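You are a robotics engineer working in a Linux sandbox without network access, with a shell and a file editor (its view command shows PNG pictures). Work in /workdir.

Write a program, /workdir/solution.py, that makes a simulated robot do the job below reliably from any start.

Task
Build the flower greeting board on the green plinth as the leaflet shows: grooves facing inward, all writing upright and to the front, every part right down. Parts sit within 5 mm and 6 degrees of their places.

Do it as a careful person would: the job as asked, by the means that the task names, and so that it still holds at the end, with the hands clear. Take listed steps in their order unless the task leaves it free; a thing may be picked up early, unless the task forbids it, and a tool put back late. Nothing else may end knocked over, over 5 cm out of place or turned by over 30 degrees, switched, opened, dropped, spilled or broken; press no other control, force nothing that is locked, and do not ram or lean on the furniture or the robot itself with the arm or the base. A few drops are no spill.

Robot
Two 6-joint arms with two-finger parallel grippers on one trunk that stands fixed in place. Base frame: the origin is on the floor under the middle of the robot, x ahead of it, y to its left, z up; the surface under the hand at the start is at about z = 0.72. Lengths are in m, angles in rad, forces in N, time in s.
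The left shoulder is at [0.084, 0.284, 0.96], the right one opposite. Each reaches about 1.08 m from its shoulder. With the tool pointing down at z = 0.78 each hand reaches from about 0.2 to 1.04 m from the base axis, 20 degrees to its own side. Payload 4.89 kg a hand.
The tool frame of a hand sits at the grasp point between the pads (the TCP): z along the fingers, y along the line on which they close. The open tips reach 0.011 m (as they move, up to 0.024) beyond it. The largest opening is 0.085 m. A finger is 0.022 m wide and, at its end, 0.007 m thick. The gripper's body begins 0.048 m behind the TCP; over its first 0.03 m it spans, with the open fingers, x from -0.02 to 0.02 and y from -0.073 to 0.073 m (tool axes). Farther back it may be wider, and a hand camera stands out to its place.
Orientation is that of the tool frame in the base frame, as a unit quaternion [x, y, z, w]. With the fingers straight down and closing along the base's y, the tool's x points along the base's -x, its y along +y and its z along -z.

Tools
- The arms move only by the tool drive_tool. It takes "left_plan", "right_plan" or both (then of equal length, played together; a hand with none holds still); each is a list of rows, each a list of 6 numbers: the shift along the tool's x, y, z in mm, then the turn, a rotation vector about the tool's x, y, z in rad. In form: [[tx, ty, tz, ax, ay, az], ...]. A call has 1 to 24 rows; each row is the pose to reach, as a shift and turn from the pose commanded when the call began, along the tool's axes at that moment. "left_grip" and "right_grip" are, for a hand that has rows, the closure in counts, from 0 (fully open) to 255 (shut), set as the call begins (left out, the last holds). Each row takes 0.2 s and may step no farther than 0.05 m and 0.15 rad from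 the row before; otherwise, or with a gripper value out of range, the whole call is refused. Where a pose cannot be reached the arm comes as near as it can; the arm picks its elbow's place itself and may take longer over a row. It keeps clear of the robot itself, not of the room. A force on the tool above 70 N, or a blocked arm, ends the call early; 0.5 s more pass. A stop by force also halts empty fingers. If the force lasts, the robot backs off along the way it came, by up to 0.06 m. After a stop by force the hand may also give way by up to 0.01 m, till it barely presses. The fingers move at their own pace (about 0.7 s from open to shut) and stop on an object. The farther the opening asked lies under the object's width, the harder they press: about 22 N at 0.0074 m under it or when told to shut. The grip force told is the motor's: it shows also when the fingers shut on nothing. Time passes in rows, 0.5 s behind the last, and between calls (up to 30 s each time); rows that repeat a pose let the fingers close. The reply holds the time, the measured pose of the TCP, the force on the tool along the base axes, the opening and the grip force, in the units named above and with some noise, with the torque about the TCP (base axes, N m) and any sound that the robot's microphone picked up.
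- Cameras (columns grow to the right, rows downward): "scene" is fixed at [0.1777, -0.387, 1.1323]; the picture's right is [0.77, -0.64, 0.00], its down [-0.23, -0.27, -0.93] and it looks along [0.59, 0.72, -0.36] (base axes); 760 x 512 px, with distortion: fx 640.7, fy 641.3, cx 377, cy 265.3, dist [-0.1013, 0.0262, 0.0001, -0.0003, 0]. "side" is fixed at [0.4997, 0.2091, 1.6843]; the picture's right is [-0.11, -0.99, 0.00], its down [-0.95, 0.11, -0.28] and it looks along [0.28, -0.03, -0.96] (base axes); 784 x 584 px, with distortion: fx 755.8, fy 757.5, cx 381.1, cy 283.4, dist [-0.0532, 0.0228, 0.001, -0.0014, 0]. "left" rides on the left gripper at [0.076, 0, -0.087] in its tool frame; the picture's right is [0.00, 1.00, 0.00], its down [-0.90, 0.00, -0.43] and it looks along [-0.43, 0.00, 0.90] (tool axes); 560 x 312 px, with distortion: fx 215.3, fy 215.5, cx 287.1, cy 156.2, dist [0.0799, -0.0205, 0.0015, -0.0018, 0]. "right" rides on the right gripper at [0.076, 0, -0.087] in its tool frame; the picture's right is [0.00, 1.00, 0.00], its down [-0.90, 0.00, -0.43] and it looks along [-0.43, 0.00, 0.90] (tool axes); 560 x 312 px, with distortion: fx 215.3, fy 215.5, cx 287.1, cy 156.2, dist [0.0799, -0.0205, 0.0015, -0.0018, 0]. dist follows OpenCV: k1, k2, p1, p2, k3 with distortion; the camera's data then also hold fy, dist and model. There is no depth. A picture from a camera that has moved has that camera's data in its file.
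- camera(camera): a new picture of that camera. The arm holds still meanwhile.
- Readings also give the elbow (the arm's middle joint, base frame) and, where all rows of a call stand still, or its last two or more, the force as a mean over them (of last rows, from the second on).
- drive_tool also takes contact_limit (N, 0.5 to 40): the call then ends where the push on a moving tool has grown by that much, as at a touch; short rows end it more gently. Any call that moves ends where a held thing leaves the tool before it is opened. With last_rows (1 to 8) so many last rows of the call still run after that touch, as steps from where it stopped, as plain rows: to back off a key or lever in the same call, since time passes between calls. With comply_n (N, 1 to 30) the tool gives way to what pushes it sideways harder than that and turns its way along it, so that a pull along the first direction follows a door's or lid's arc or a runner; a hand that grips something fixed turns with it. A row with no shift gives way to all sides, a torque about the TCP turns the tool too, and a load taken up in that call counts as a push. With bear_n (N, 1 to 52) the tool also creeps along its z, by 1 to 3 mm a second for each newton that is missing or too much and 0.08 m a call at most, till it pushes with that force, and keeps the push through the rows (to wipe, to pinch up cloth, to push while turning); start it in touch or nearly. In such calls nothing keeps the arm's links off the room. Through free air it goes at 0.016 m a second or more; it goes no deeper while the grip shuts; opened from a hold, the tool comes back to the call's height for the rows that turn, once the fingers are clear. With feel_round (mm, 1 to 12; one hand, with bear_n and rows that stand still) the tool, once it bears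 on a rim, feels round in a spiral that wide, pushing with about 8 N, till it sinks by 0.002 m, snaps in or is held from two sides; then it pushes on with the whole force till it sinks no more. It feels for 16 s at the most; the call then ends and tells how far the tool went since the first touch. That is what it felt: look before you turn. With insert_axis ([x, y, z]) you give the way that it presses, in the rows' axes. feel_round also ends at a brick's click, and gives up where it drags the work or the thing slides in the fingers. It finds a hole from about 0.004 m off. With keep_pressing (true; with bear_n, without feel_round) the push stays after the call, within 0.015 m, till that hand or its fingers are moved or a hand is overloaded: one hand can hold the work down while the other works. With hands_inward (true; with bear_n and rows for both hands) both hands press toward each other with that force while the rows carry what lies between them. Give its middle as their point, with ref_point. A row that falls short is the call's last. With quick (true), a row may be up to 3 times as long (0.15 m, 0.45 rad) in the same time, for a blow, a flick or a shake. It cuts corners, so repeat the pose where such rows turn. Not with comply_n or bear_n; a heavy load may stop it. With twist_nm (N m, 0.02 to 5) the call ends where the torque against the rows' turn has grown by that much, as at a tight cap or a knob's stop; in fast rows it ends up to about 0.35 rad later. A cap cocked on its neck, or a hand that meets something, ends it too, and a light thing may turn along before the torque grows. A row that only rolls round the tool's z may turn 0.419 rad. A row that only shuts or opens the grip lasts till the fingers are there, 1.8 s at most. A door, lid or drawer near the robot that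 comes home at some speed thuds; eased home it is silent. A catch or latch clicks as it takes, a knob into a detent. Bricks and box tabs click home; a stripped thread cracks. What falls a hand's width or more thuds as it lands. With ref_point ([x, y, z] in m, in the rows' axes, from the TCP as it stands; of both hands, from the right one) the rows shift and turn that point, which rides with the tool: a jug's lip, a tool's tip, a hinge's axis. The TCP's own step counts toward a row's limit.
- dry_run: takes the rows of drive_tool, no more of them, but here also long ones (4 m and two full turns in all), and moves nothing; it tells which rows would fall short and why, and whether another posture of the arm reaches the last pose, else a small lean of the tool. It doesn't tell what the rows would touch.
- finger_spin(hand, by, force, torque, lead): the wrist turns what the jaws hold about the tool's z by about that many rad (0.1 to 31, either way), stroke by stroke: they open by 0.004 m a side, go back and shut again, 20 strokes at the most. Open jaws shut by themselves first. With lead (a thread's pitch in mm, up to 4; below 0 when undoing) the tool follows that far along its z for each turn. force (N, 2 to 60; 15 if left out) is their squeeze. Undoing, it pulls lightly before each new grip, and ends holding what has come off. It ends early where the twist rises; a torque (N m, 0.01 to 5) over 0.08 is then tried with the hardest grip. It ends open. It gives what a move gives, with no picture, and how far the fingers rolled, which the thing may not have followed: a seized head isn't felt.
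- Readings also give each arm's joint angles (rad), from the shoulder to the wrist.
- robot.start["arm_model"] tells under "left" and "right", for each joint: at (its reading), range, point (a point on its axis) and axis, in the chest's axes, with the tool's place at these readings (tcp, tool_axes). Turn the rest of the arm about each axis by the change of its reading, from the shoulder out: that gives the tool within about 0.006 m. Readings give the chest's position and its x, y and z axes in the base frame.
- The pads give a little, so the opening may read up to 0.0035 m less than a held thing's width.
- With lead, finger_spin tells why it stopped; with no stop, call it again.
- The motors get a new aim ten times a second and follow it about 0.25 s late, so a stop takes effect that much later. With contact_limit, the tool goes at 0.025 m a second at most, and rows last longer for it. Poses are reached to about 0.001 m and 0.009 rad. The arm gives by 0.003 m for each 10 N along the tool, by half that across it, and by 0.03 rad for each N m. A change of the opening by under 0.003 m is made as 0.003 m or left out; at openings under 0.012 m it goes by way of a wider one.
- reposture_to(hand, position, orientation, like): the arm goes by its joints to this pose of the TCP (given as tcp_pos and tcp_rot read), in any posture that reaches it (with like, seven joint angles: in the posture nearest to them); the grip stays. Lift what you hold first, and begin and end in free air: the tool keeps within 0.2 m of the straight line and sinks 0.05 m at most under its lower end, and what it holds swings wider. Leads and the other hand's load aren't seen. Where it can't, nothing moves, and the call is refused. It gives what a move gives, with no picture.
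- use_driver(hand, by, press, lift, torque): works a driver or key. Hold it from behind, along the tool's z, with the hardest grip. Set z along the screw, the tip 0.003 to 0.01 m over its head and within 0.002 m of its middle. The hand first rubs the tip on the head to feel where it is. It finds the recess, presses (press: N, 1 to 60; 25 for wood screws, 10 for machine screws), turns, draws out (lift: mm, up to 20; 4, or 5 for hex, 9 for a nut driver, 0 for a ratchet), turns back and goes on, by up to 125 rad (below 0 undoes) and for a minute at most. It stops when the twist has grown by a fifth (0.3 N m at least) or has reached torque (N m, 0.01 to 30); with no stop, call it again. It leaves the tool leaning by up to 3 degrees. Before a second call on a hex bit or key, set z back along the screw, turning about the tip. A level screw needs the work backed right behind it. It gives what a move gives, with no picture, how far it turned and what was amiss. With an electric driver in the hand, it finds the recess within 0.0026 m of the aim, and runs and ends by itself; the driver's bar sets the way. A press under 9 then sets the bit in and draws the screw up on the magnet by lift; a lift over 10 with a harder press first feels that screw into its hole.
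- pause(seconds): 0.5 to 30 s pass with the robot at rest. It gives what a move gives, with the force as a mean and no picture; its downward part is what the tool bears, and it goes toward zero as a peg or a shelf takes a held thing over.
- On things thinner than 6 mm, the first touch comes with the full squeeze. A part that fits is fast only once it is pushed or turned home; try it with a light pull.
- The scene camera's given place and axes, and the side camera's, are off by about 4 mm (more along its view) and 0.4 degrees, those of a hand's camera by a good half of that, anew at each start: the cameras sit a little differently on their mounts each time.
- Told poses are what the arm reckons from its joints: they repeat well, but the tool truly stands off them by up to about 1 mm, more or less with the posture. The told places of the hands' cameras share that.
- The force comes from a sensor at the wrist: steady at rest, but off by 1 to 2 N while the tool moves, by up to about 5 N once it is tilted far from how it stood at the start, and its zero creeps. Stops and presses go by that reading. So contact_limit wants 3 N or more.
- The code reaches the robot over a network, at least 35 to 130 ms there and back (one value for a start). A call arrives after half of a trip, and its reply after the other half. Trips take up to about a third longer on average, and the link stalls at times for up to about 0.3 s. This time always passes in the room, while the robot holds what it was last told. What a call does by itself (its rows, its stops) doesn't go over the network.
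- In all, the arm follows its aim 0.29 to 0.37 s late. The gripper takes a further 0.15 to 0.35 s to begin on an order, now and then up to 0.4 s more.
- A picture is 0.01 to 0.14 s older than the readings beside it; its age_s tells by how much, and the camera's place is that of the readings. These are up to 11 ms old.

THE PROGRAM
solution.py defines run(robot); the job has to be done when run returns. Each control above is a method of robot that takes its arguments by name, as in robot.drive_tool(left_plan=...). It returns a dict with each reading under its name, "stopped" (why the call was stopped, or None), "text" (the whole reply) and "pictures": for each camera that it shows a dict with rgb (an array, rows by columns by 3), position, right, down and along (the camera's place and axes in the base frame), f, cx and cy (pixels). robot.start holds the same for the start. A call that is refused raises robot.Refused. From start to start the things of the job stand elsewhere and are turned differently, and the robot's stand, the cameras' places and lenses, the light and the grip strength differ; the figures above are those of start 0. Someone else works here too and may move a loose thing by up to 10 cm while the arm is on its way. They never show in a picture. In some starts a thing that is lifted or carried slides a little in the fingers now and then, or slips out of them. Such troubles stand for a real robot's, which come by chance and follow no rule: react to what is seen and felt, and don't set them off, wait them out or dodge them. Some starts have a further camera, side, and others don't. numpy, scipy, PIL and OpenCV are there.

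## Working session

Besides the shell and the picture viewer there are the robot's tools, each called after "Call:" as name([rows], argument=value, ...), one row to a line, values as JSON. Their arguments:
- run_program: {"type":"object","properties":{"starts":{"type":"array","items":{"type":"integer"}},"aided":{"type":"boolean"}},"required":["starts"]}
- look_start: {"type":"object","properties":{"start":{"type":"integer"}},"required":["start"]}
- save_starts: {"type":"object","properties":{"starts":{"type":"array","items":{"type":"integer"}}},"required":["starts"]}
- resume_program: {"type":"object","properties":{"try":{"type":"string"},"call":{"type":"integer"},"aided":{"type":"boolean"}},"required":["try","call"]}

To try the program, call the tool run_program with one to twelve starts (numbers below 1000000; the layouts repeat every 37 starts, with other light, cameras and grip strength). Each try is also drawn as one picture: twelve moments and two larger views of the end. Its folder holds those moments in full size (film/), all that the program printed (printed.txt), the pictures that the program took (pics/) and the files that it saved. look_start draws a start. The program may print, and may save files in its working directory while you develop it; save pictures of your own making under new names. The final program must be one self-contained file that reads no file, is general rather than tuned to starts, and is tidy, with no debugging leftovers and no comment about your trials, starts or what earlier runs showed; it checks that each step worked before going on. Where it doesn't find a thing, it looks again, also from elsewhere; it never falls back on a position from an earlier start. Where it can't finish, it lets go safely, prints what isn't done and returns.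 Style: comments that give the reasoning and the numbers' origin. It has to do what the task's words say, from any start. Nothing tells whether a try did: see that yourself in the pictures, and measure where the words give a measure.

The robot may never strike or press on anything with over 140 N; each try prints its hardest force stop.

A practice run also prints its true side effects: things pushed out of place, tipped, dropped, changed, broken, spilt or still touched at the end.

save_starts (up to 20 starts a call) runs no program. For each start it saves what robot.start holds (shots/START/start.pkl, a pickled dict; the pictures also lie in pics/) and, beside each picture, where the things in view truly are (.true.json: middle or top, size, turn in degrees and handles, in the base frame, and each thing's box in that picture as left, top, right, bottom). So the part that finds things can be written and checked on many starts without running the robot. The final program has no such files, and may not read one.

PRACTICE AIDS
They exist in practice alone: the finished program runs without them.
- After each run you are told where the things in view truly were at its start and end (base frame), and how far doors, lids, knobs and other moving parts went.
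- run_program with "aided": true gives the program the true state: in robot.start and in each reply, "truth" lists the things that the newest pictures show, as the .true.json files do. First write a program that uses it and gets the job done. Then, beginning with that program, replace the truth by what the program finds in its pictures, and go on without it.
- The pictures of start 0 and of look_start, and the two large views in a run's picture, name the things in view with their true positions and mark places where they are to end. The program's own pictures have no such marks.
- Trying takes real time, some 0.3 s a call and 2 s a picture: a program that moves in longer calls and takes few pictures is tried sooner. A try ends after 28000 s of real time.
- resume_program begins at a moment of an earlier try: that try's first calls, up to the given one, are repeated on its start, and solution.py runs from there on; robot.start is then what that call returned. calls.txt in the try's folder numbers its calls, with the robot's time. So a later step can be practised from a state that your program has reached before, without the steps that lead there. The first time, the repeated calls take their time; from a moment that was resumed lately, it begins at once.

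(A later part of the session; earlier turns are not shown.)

View /workdir/v.png

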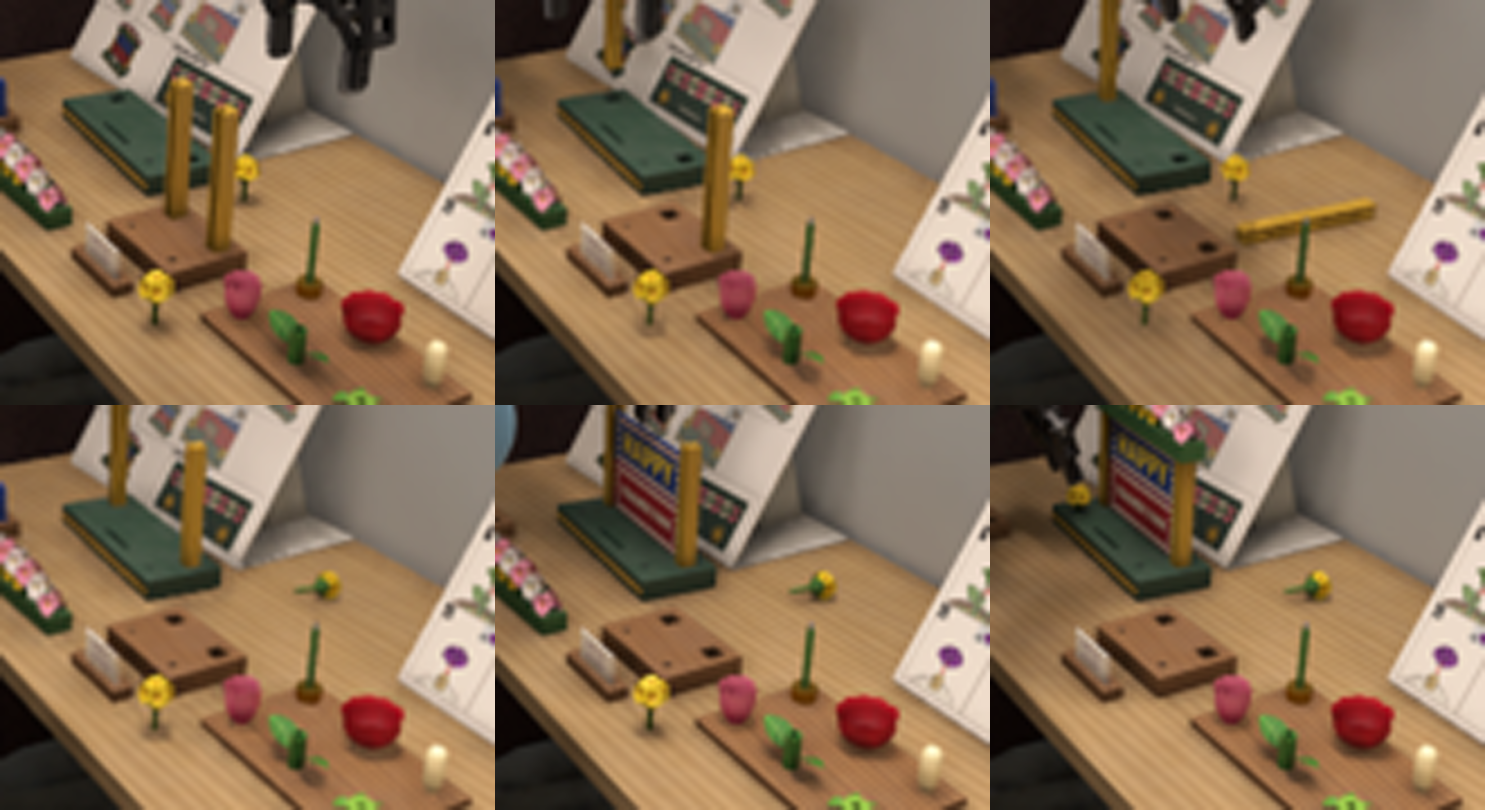

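View /workdir/runs/050_start20020/film.png

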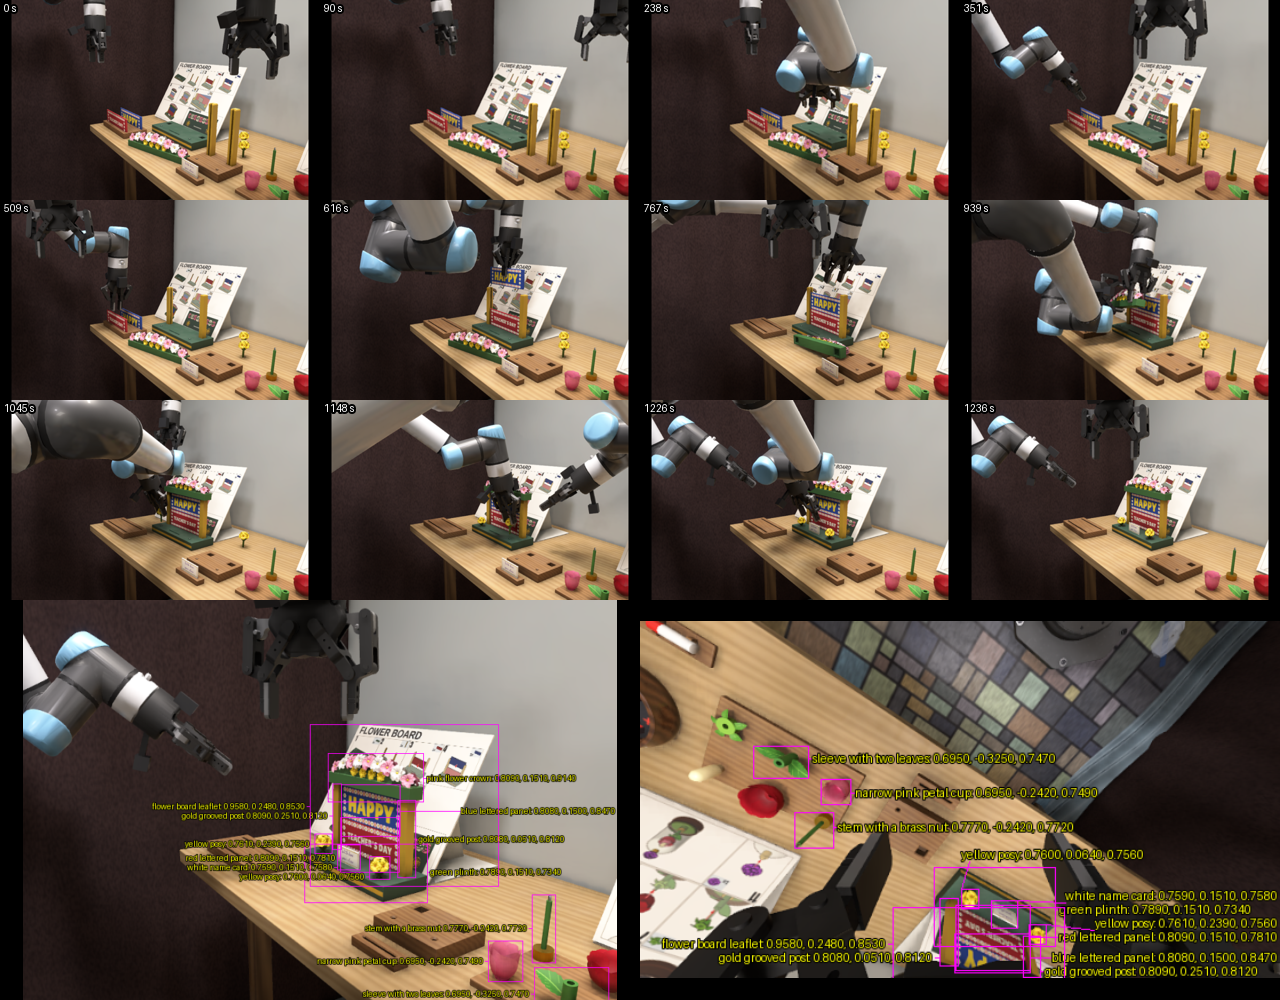

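View /workdir/runs/050_start18011/film.png

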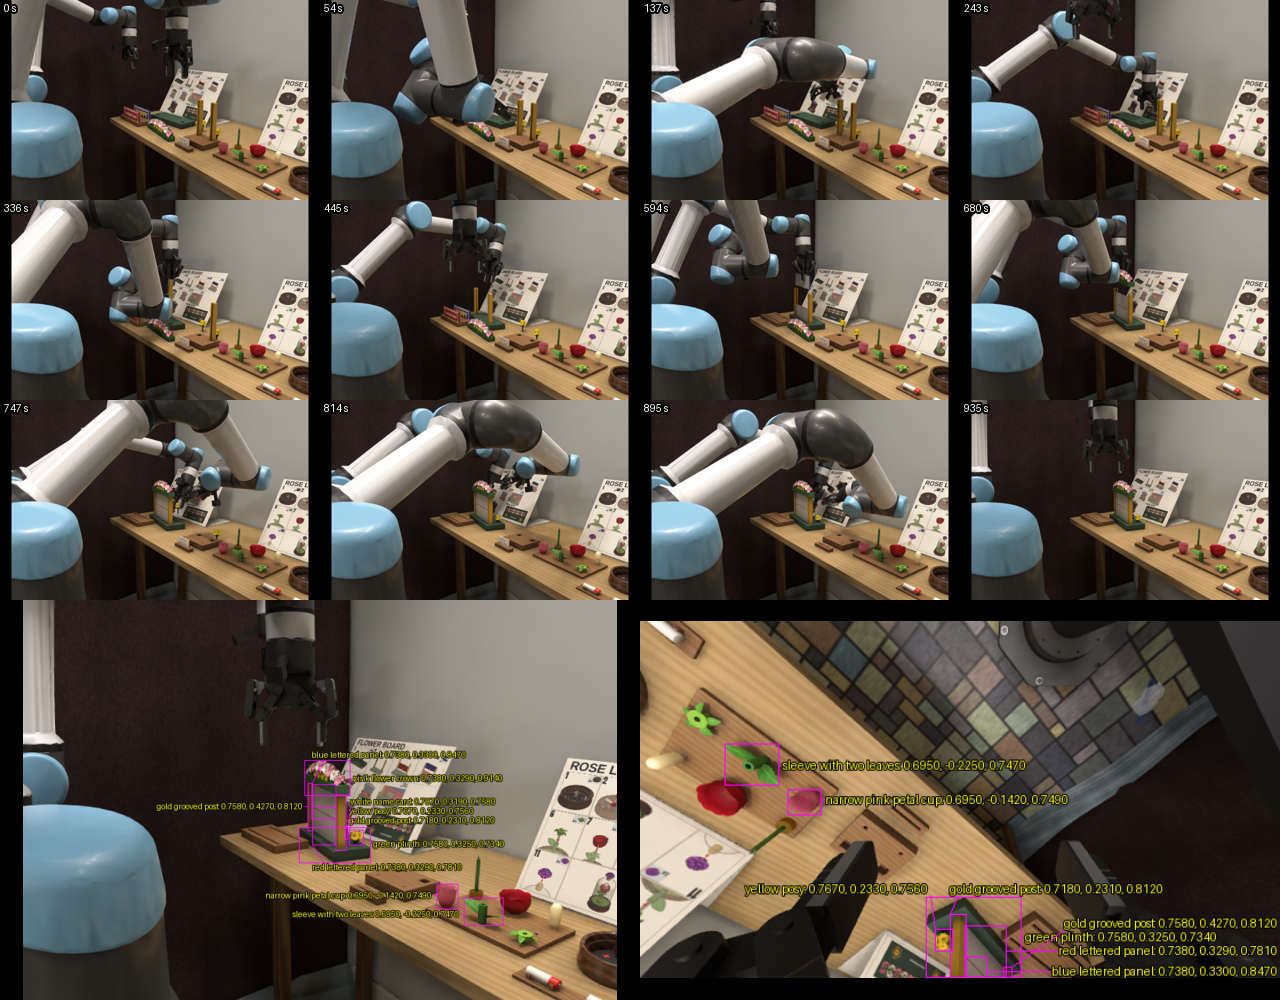

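View /workdir/runs/050_start19028/film.png

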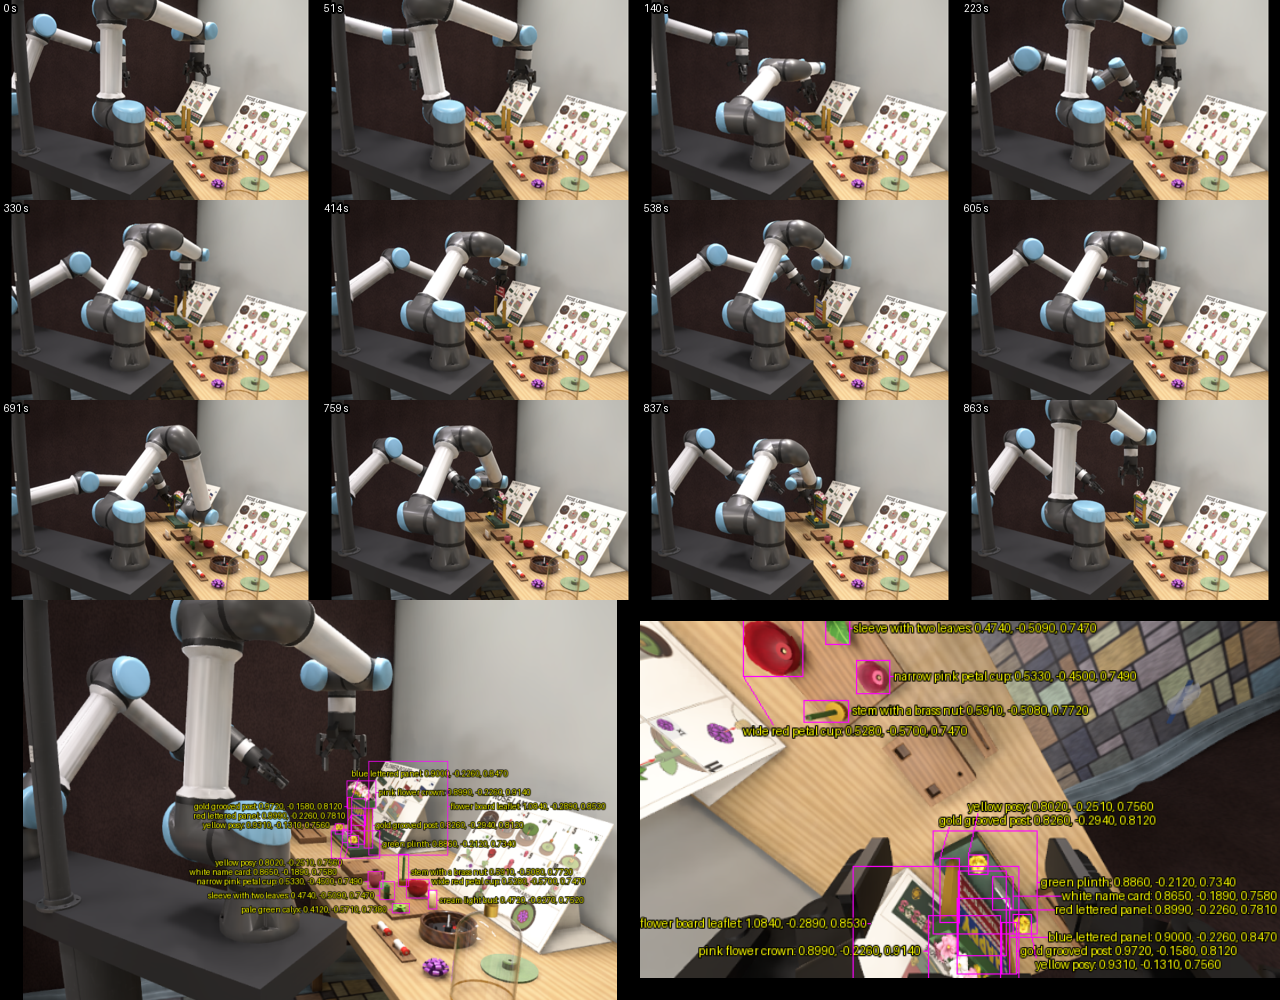

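View /workdir/runs/050_start21030/film.png

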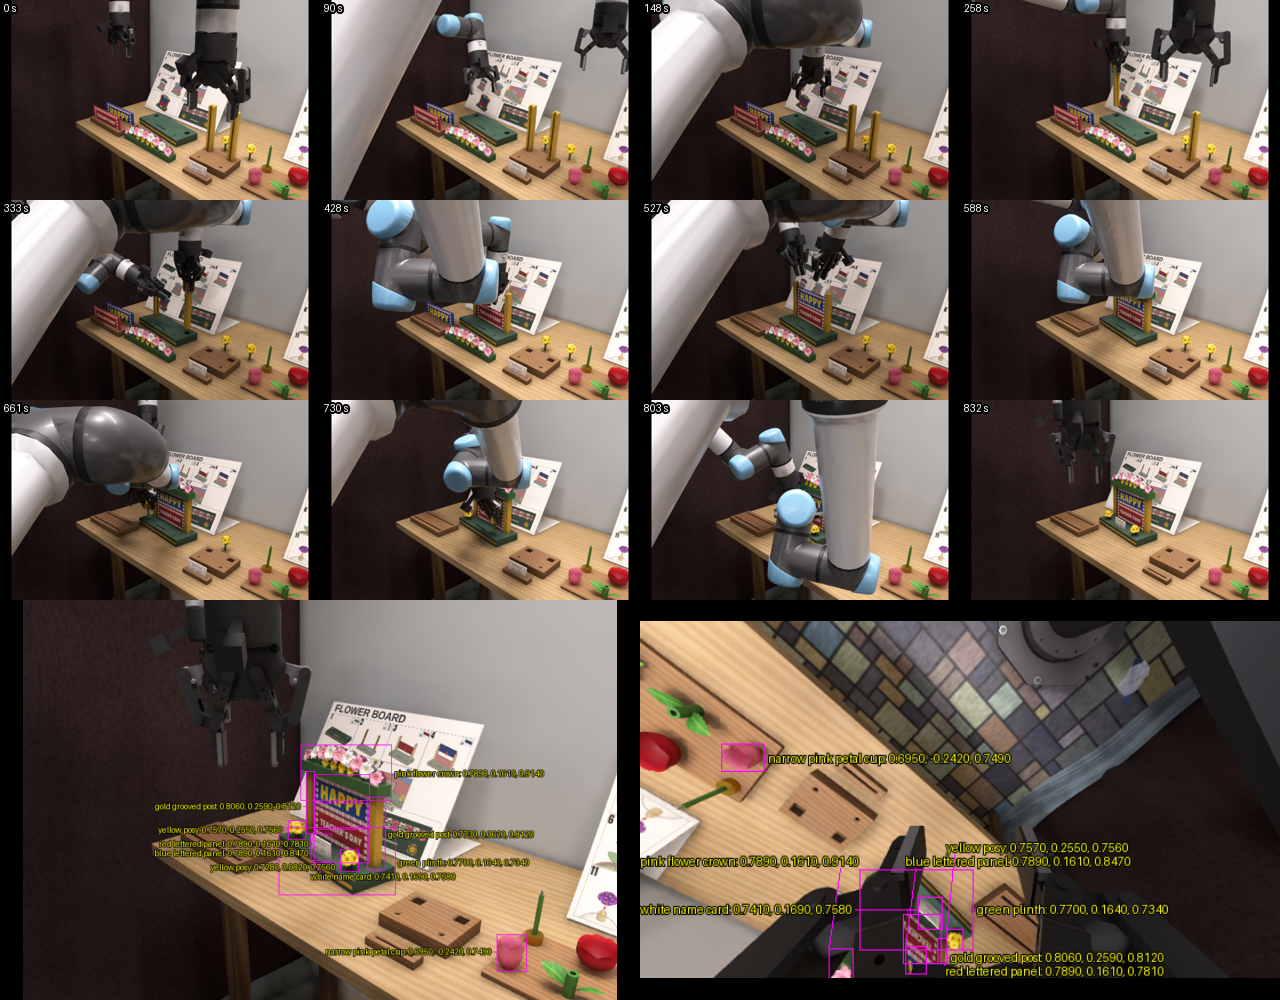

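View /workdir/runs/049_start14021/film.png

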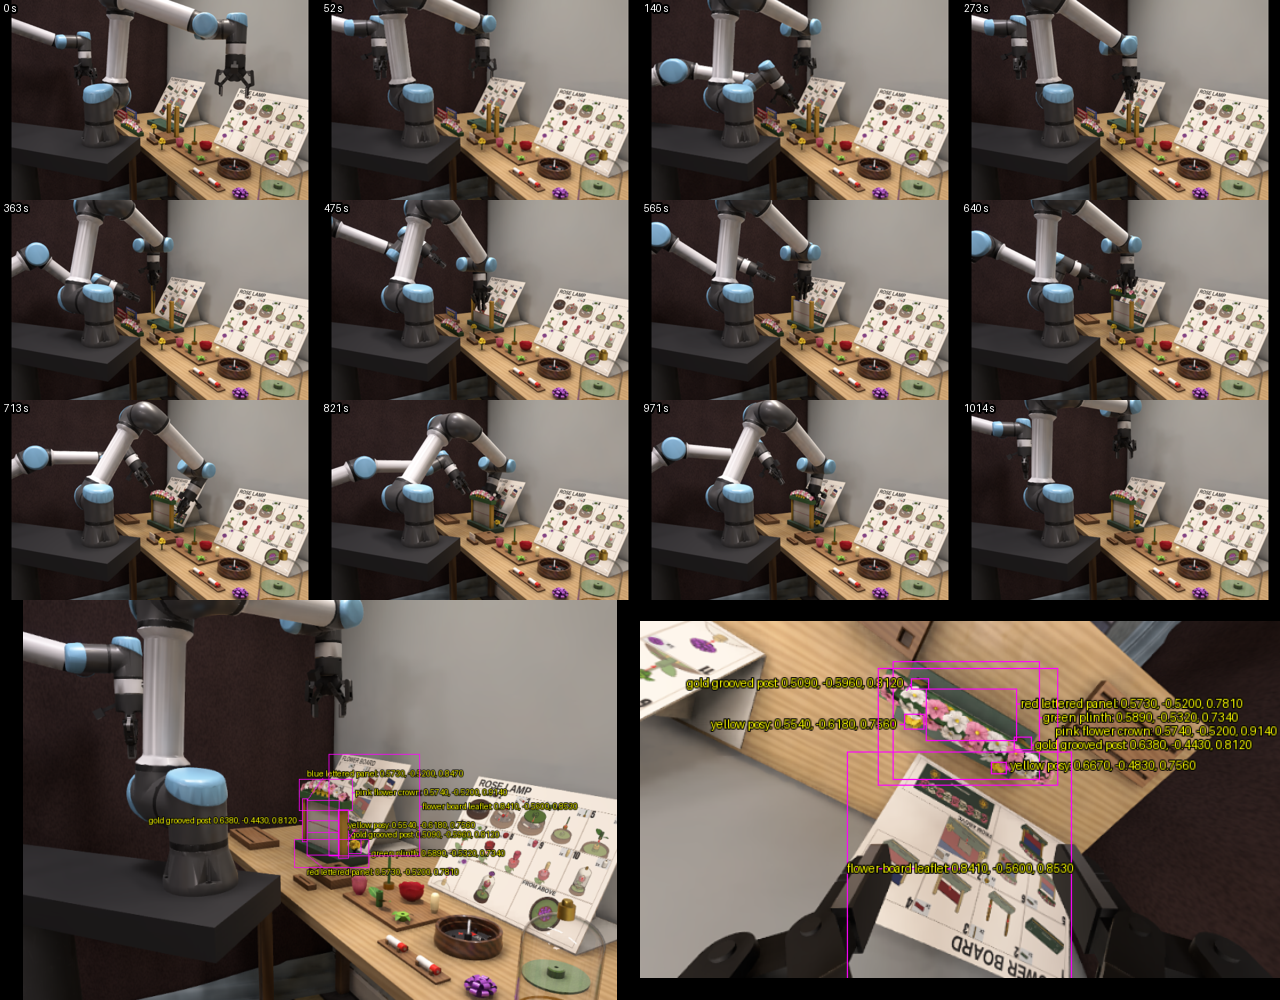

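View /workdir/runs/049_start15045/film.png

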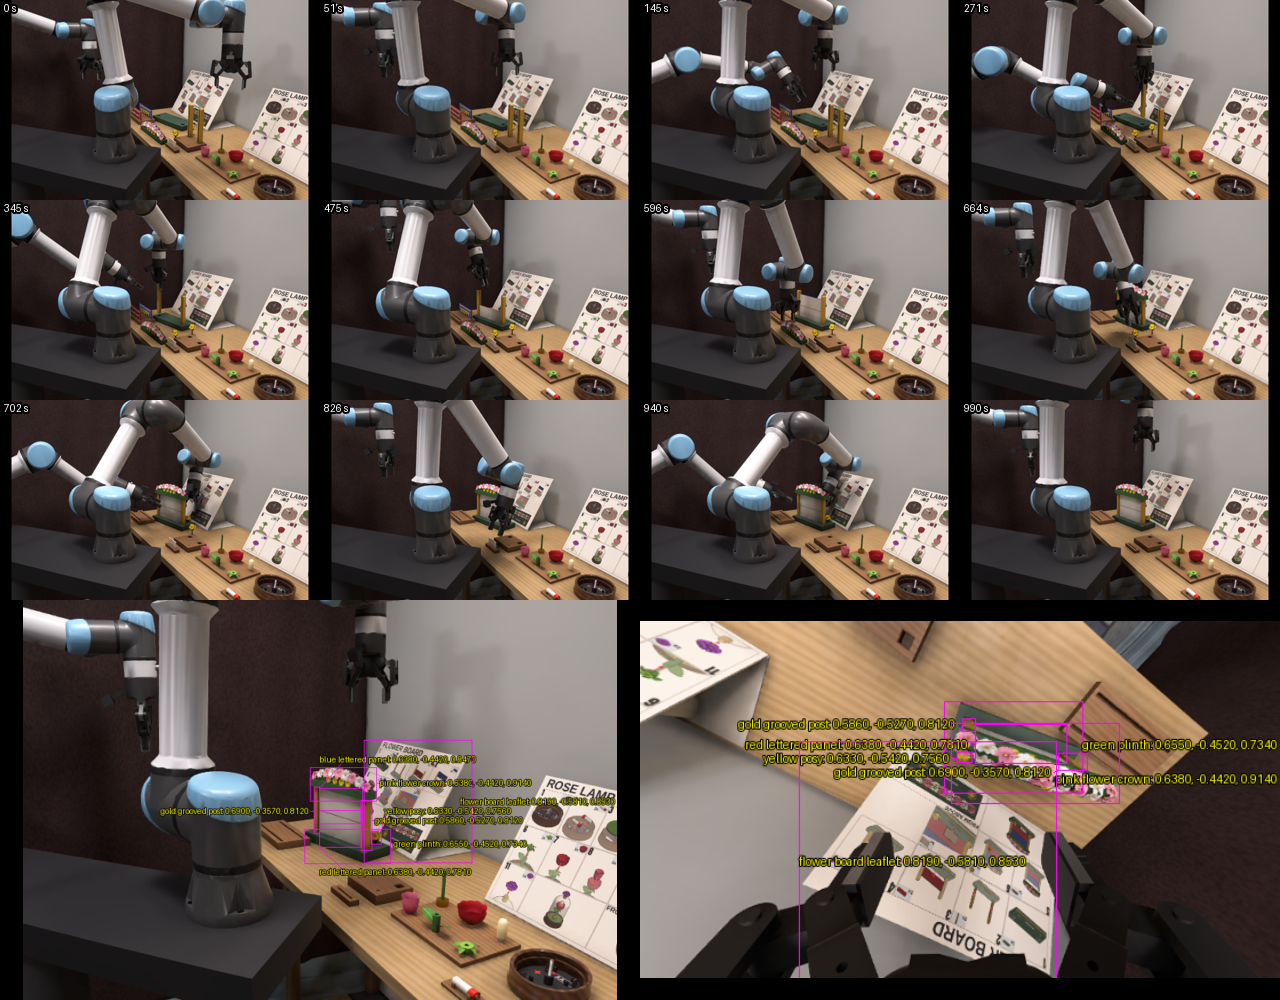

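View /workdir/runs/049_start16016/film.png

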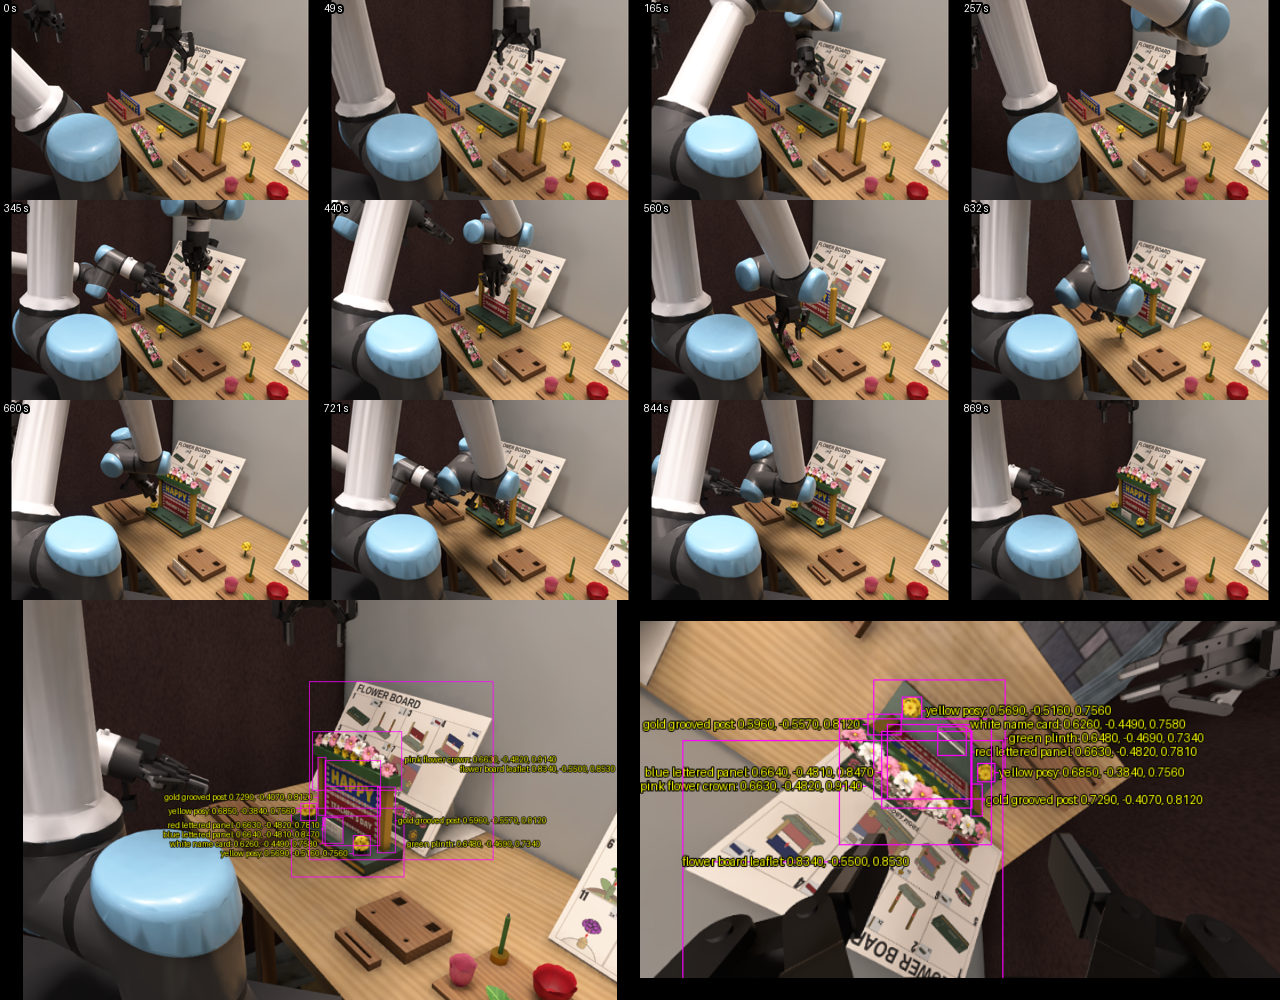

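View /workdir/runs/049_start17000/film.png

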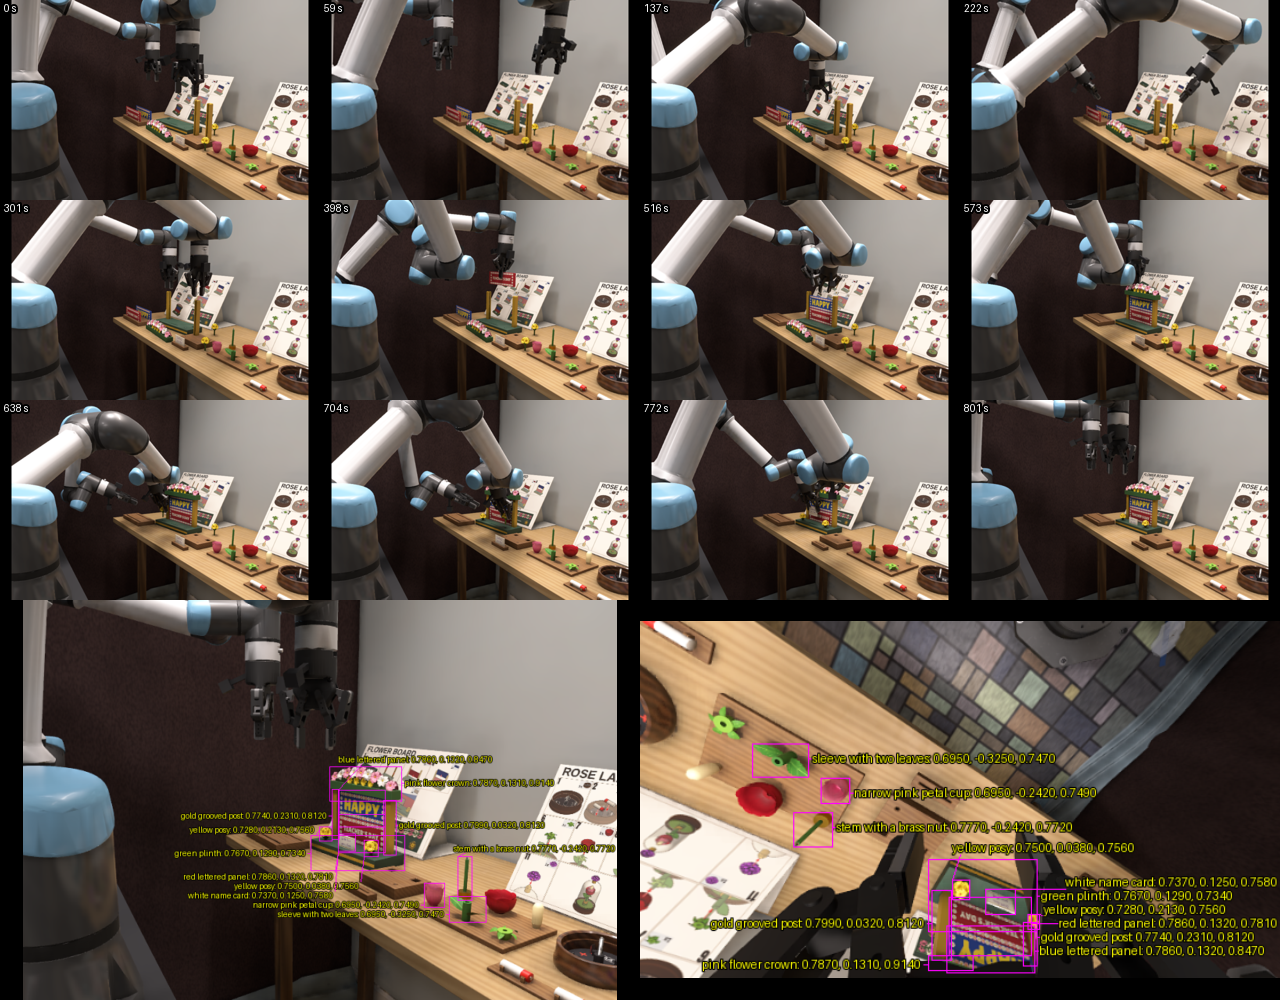

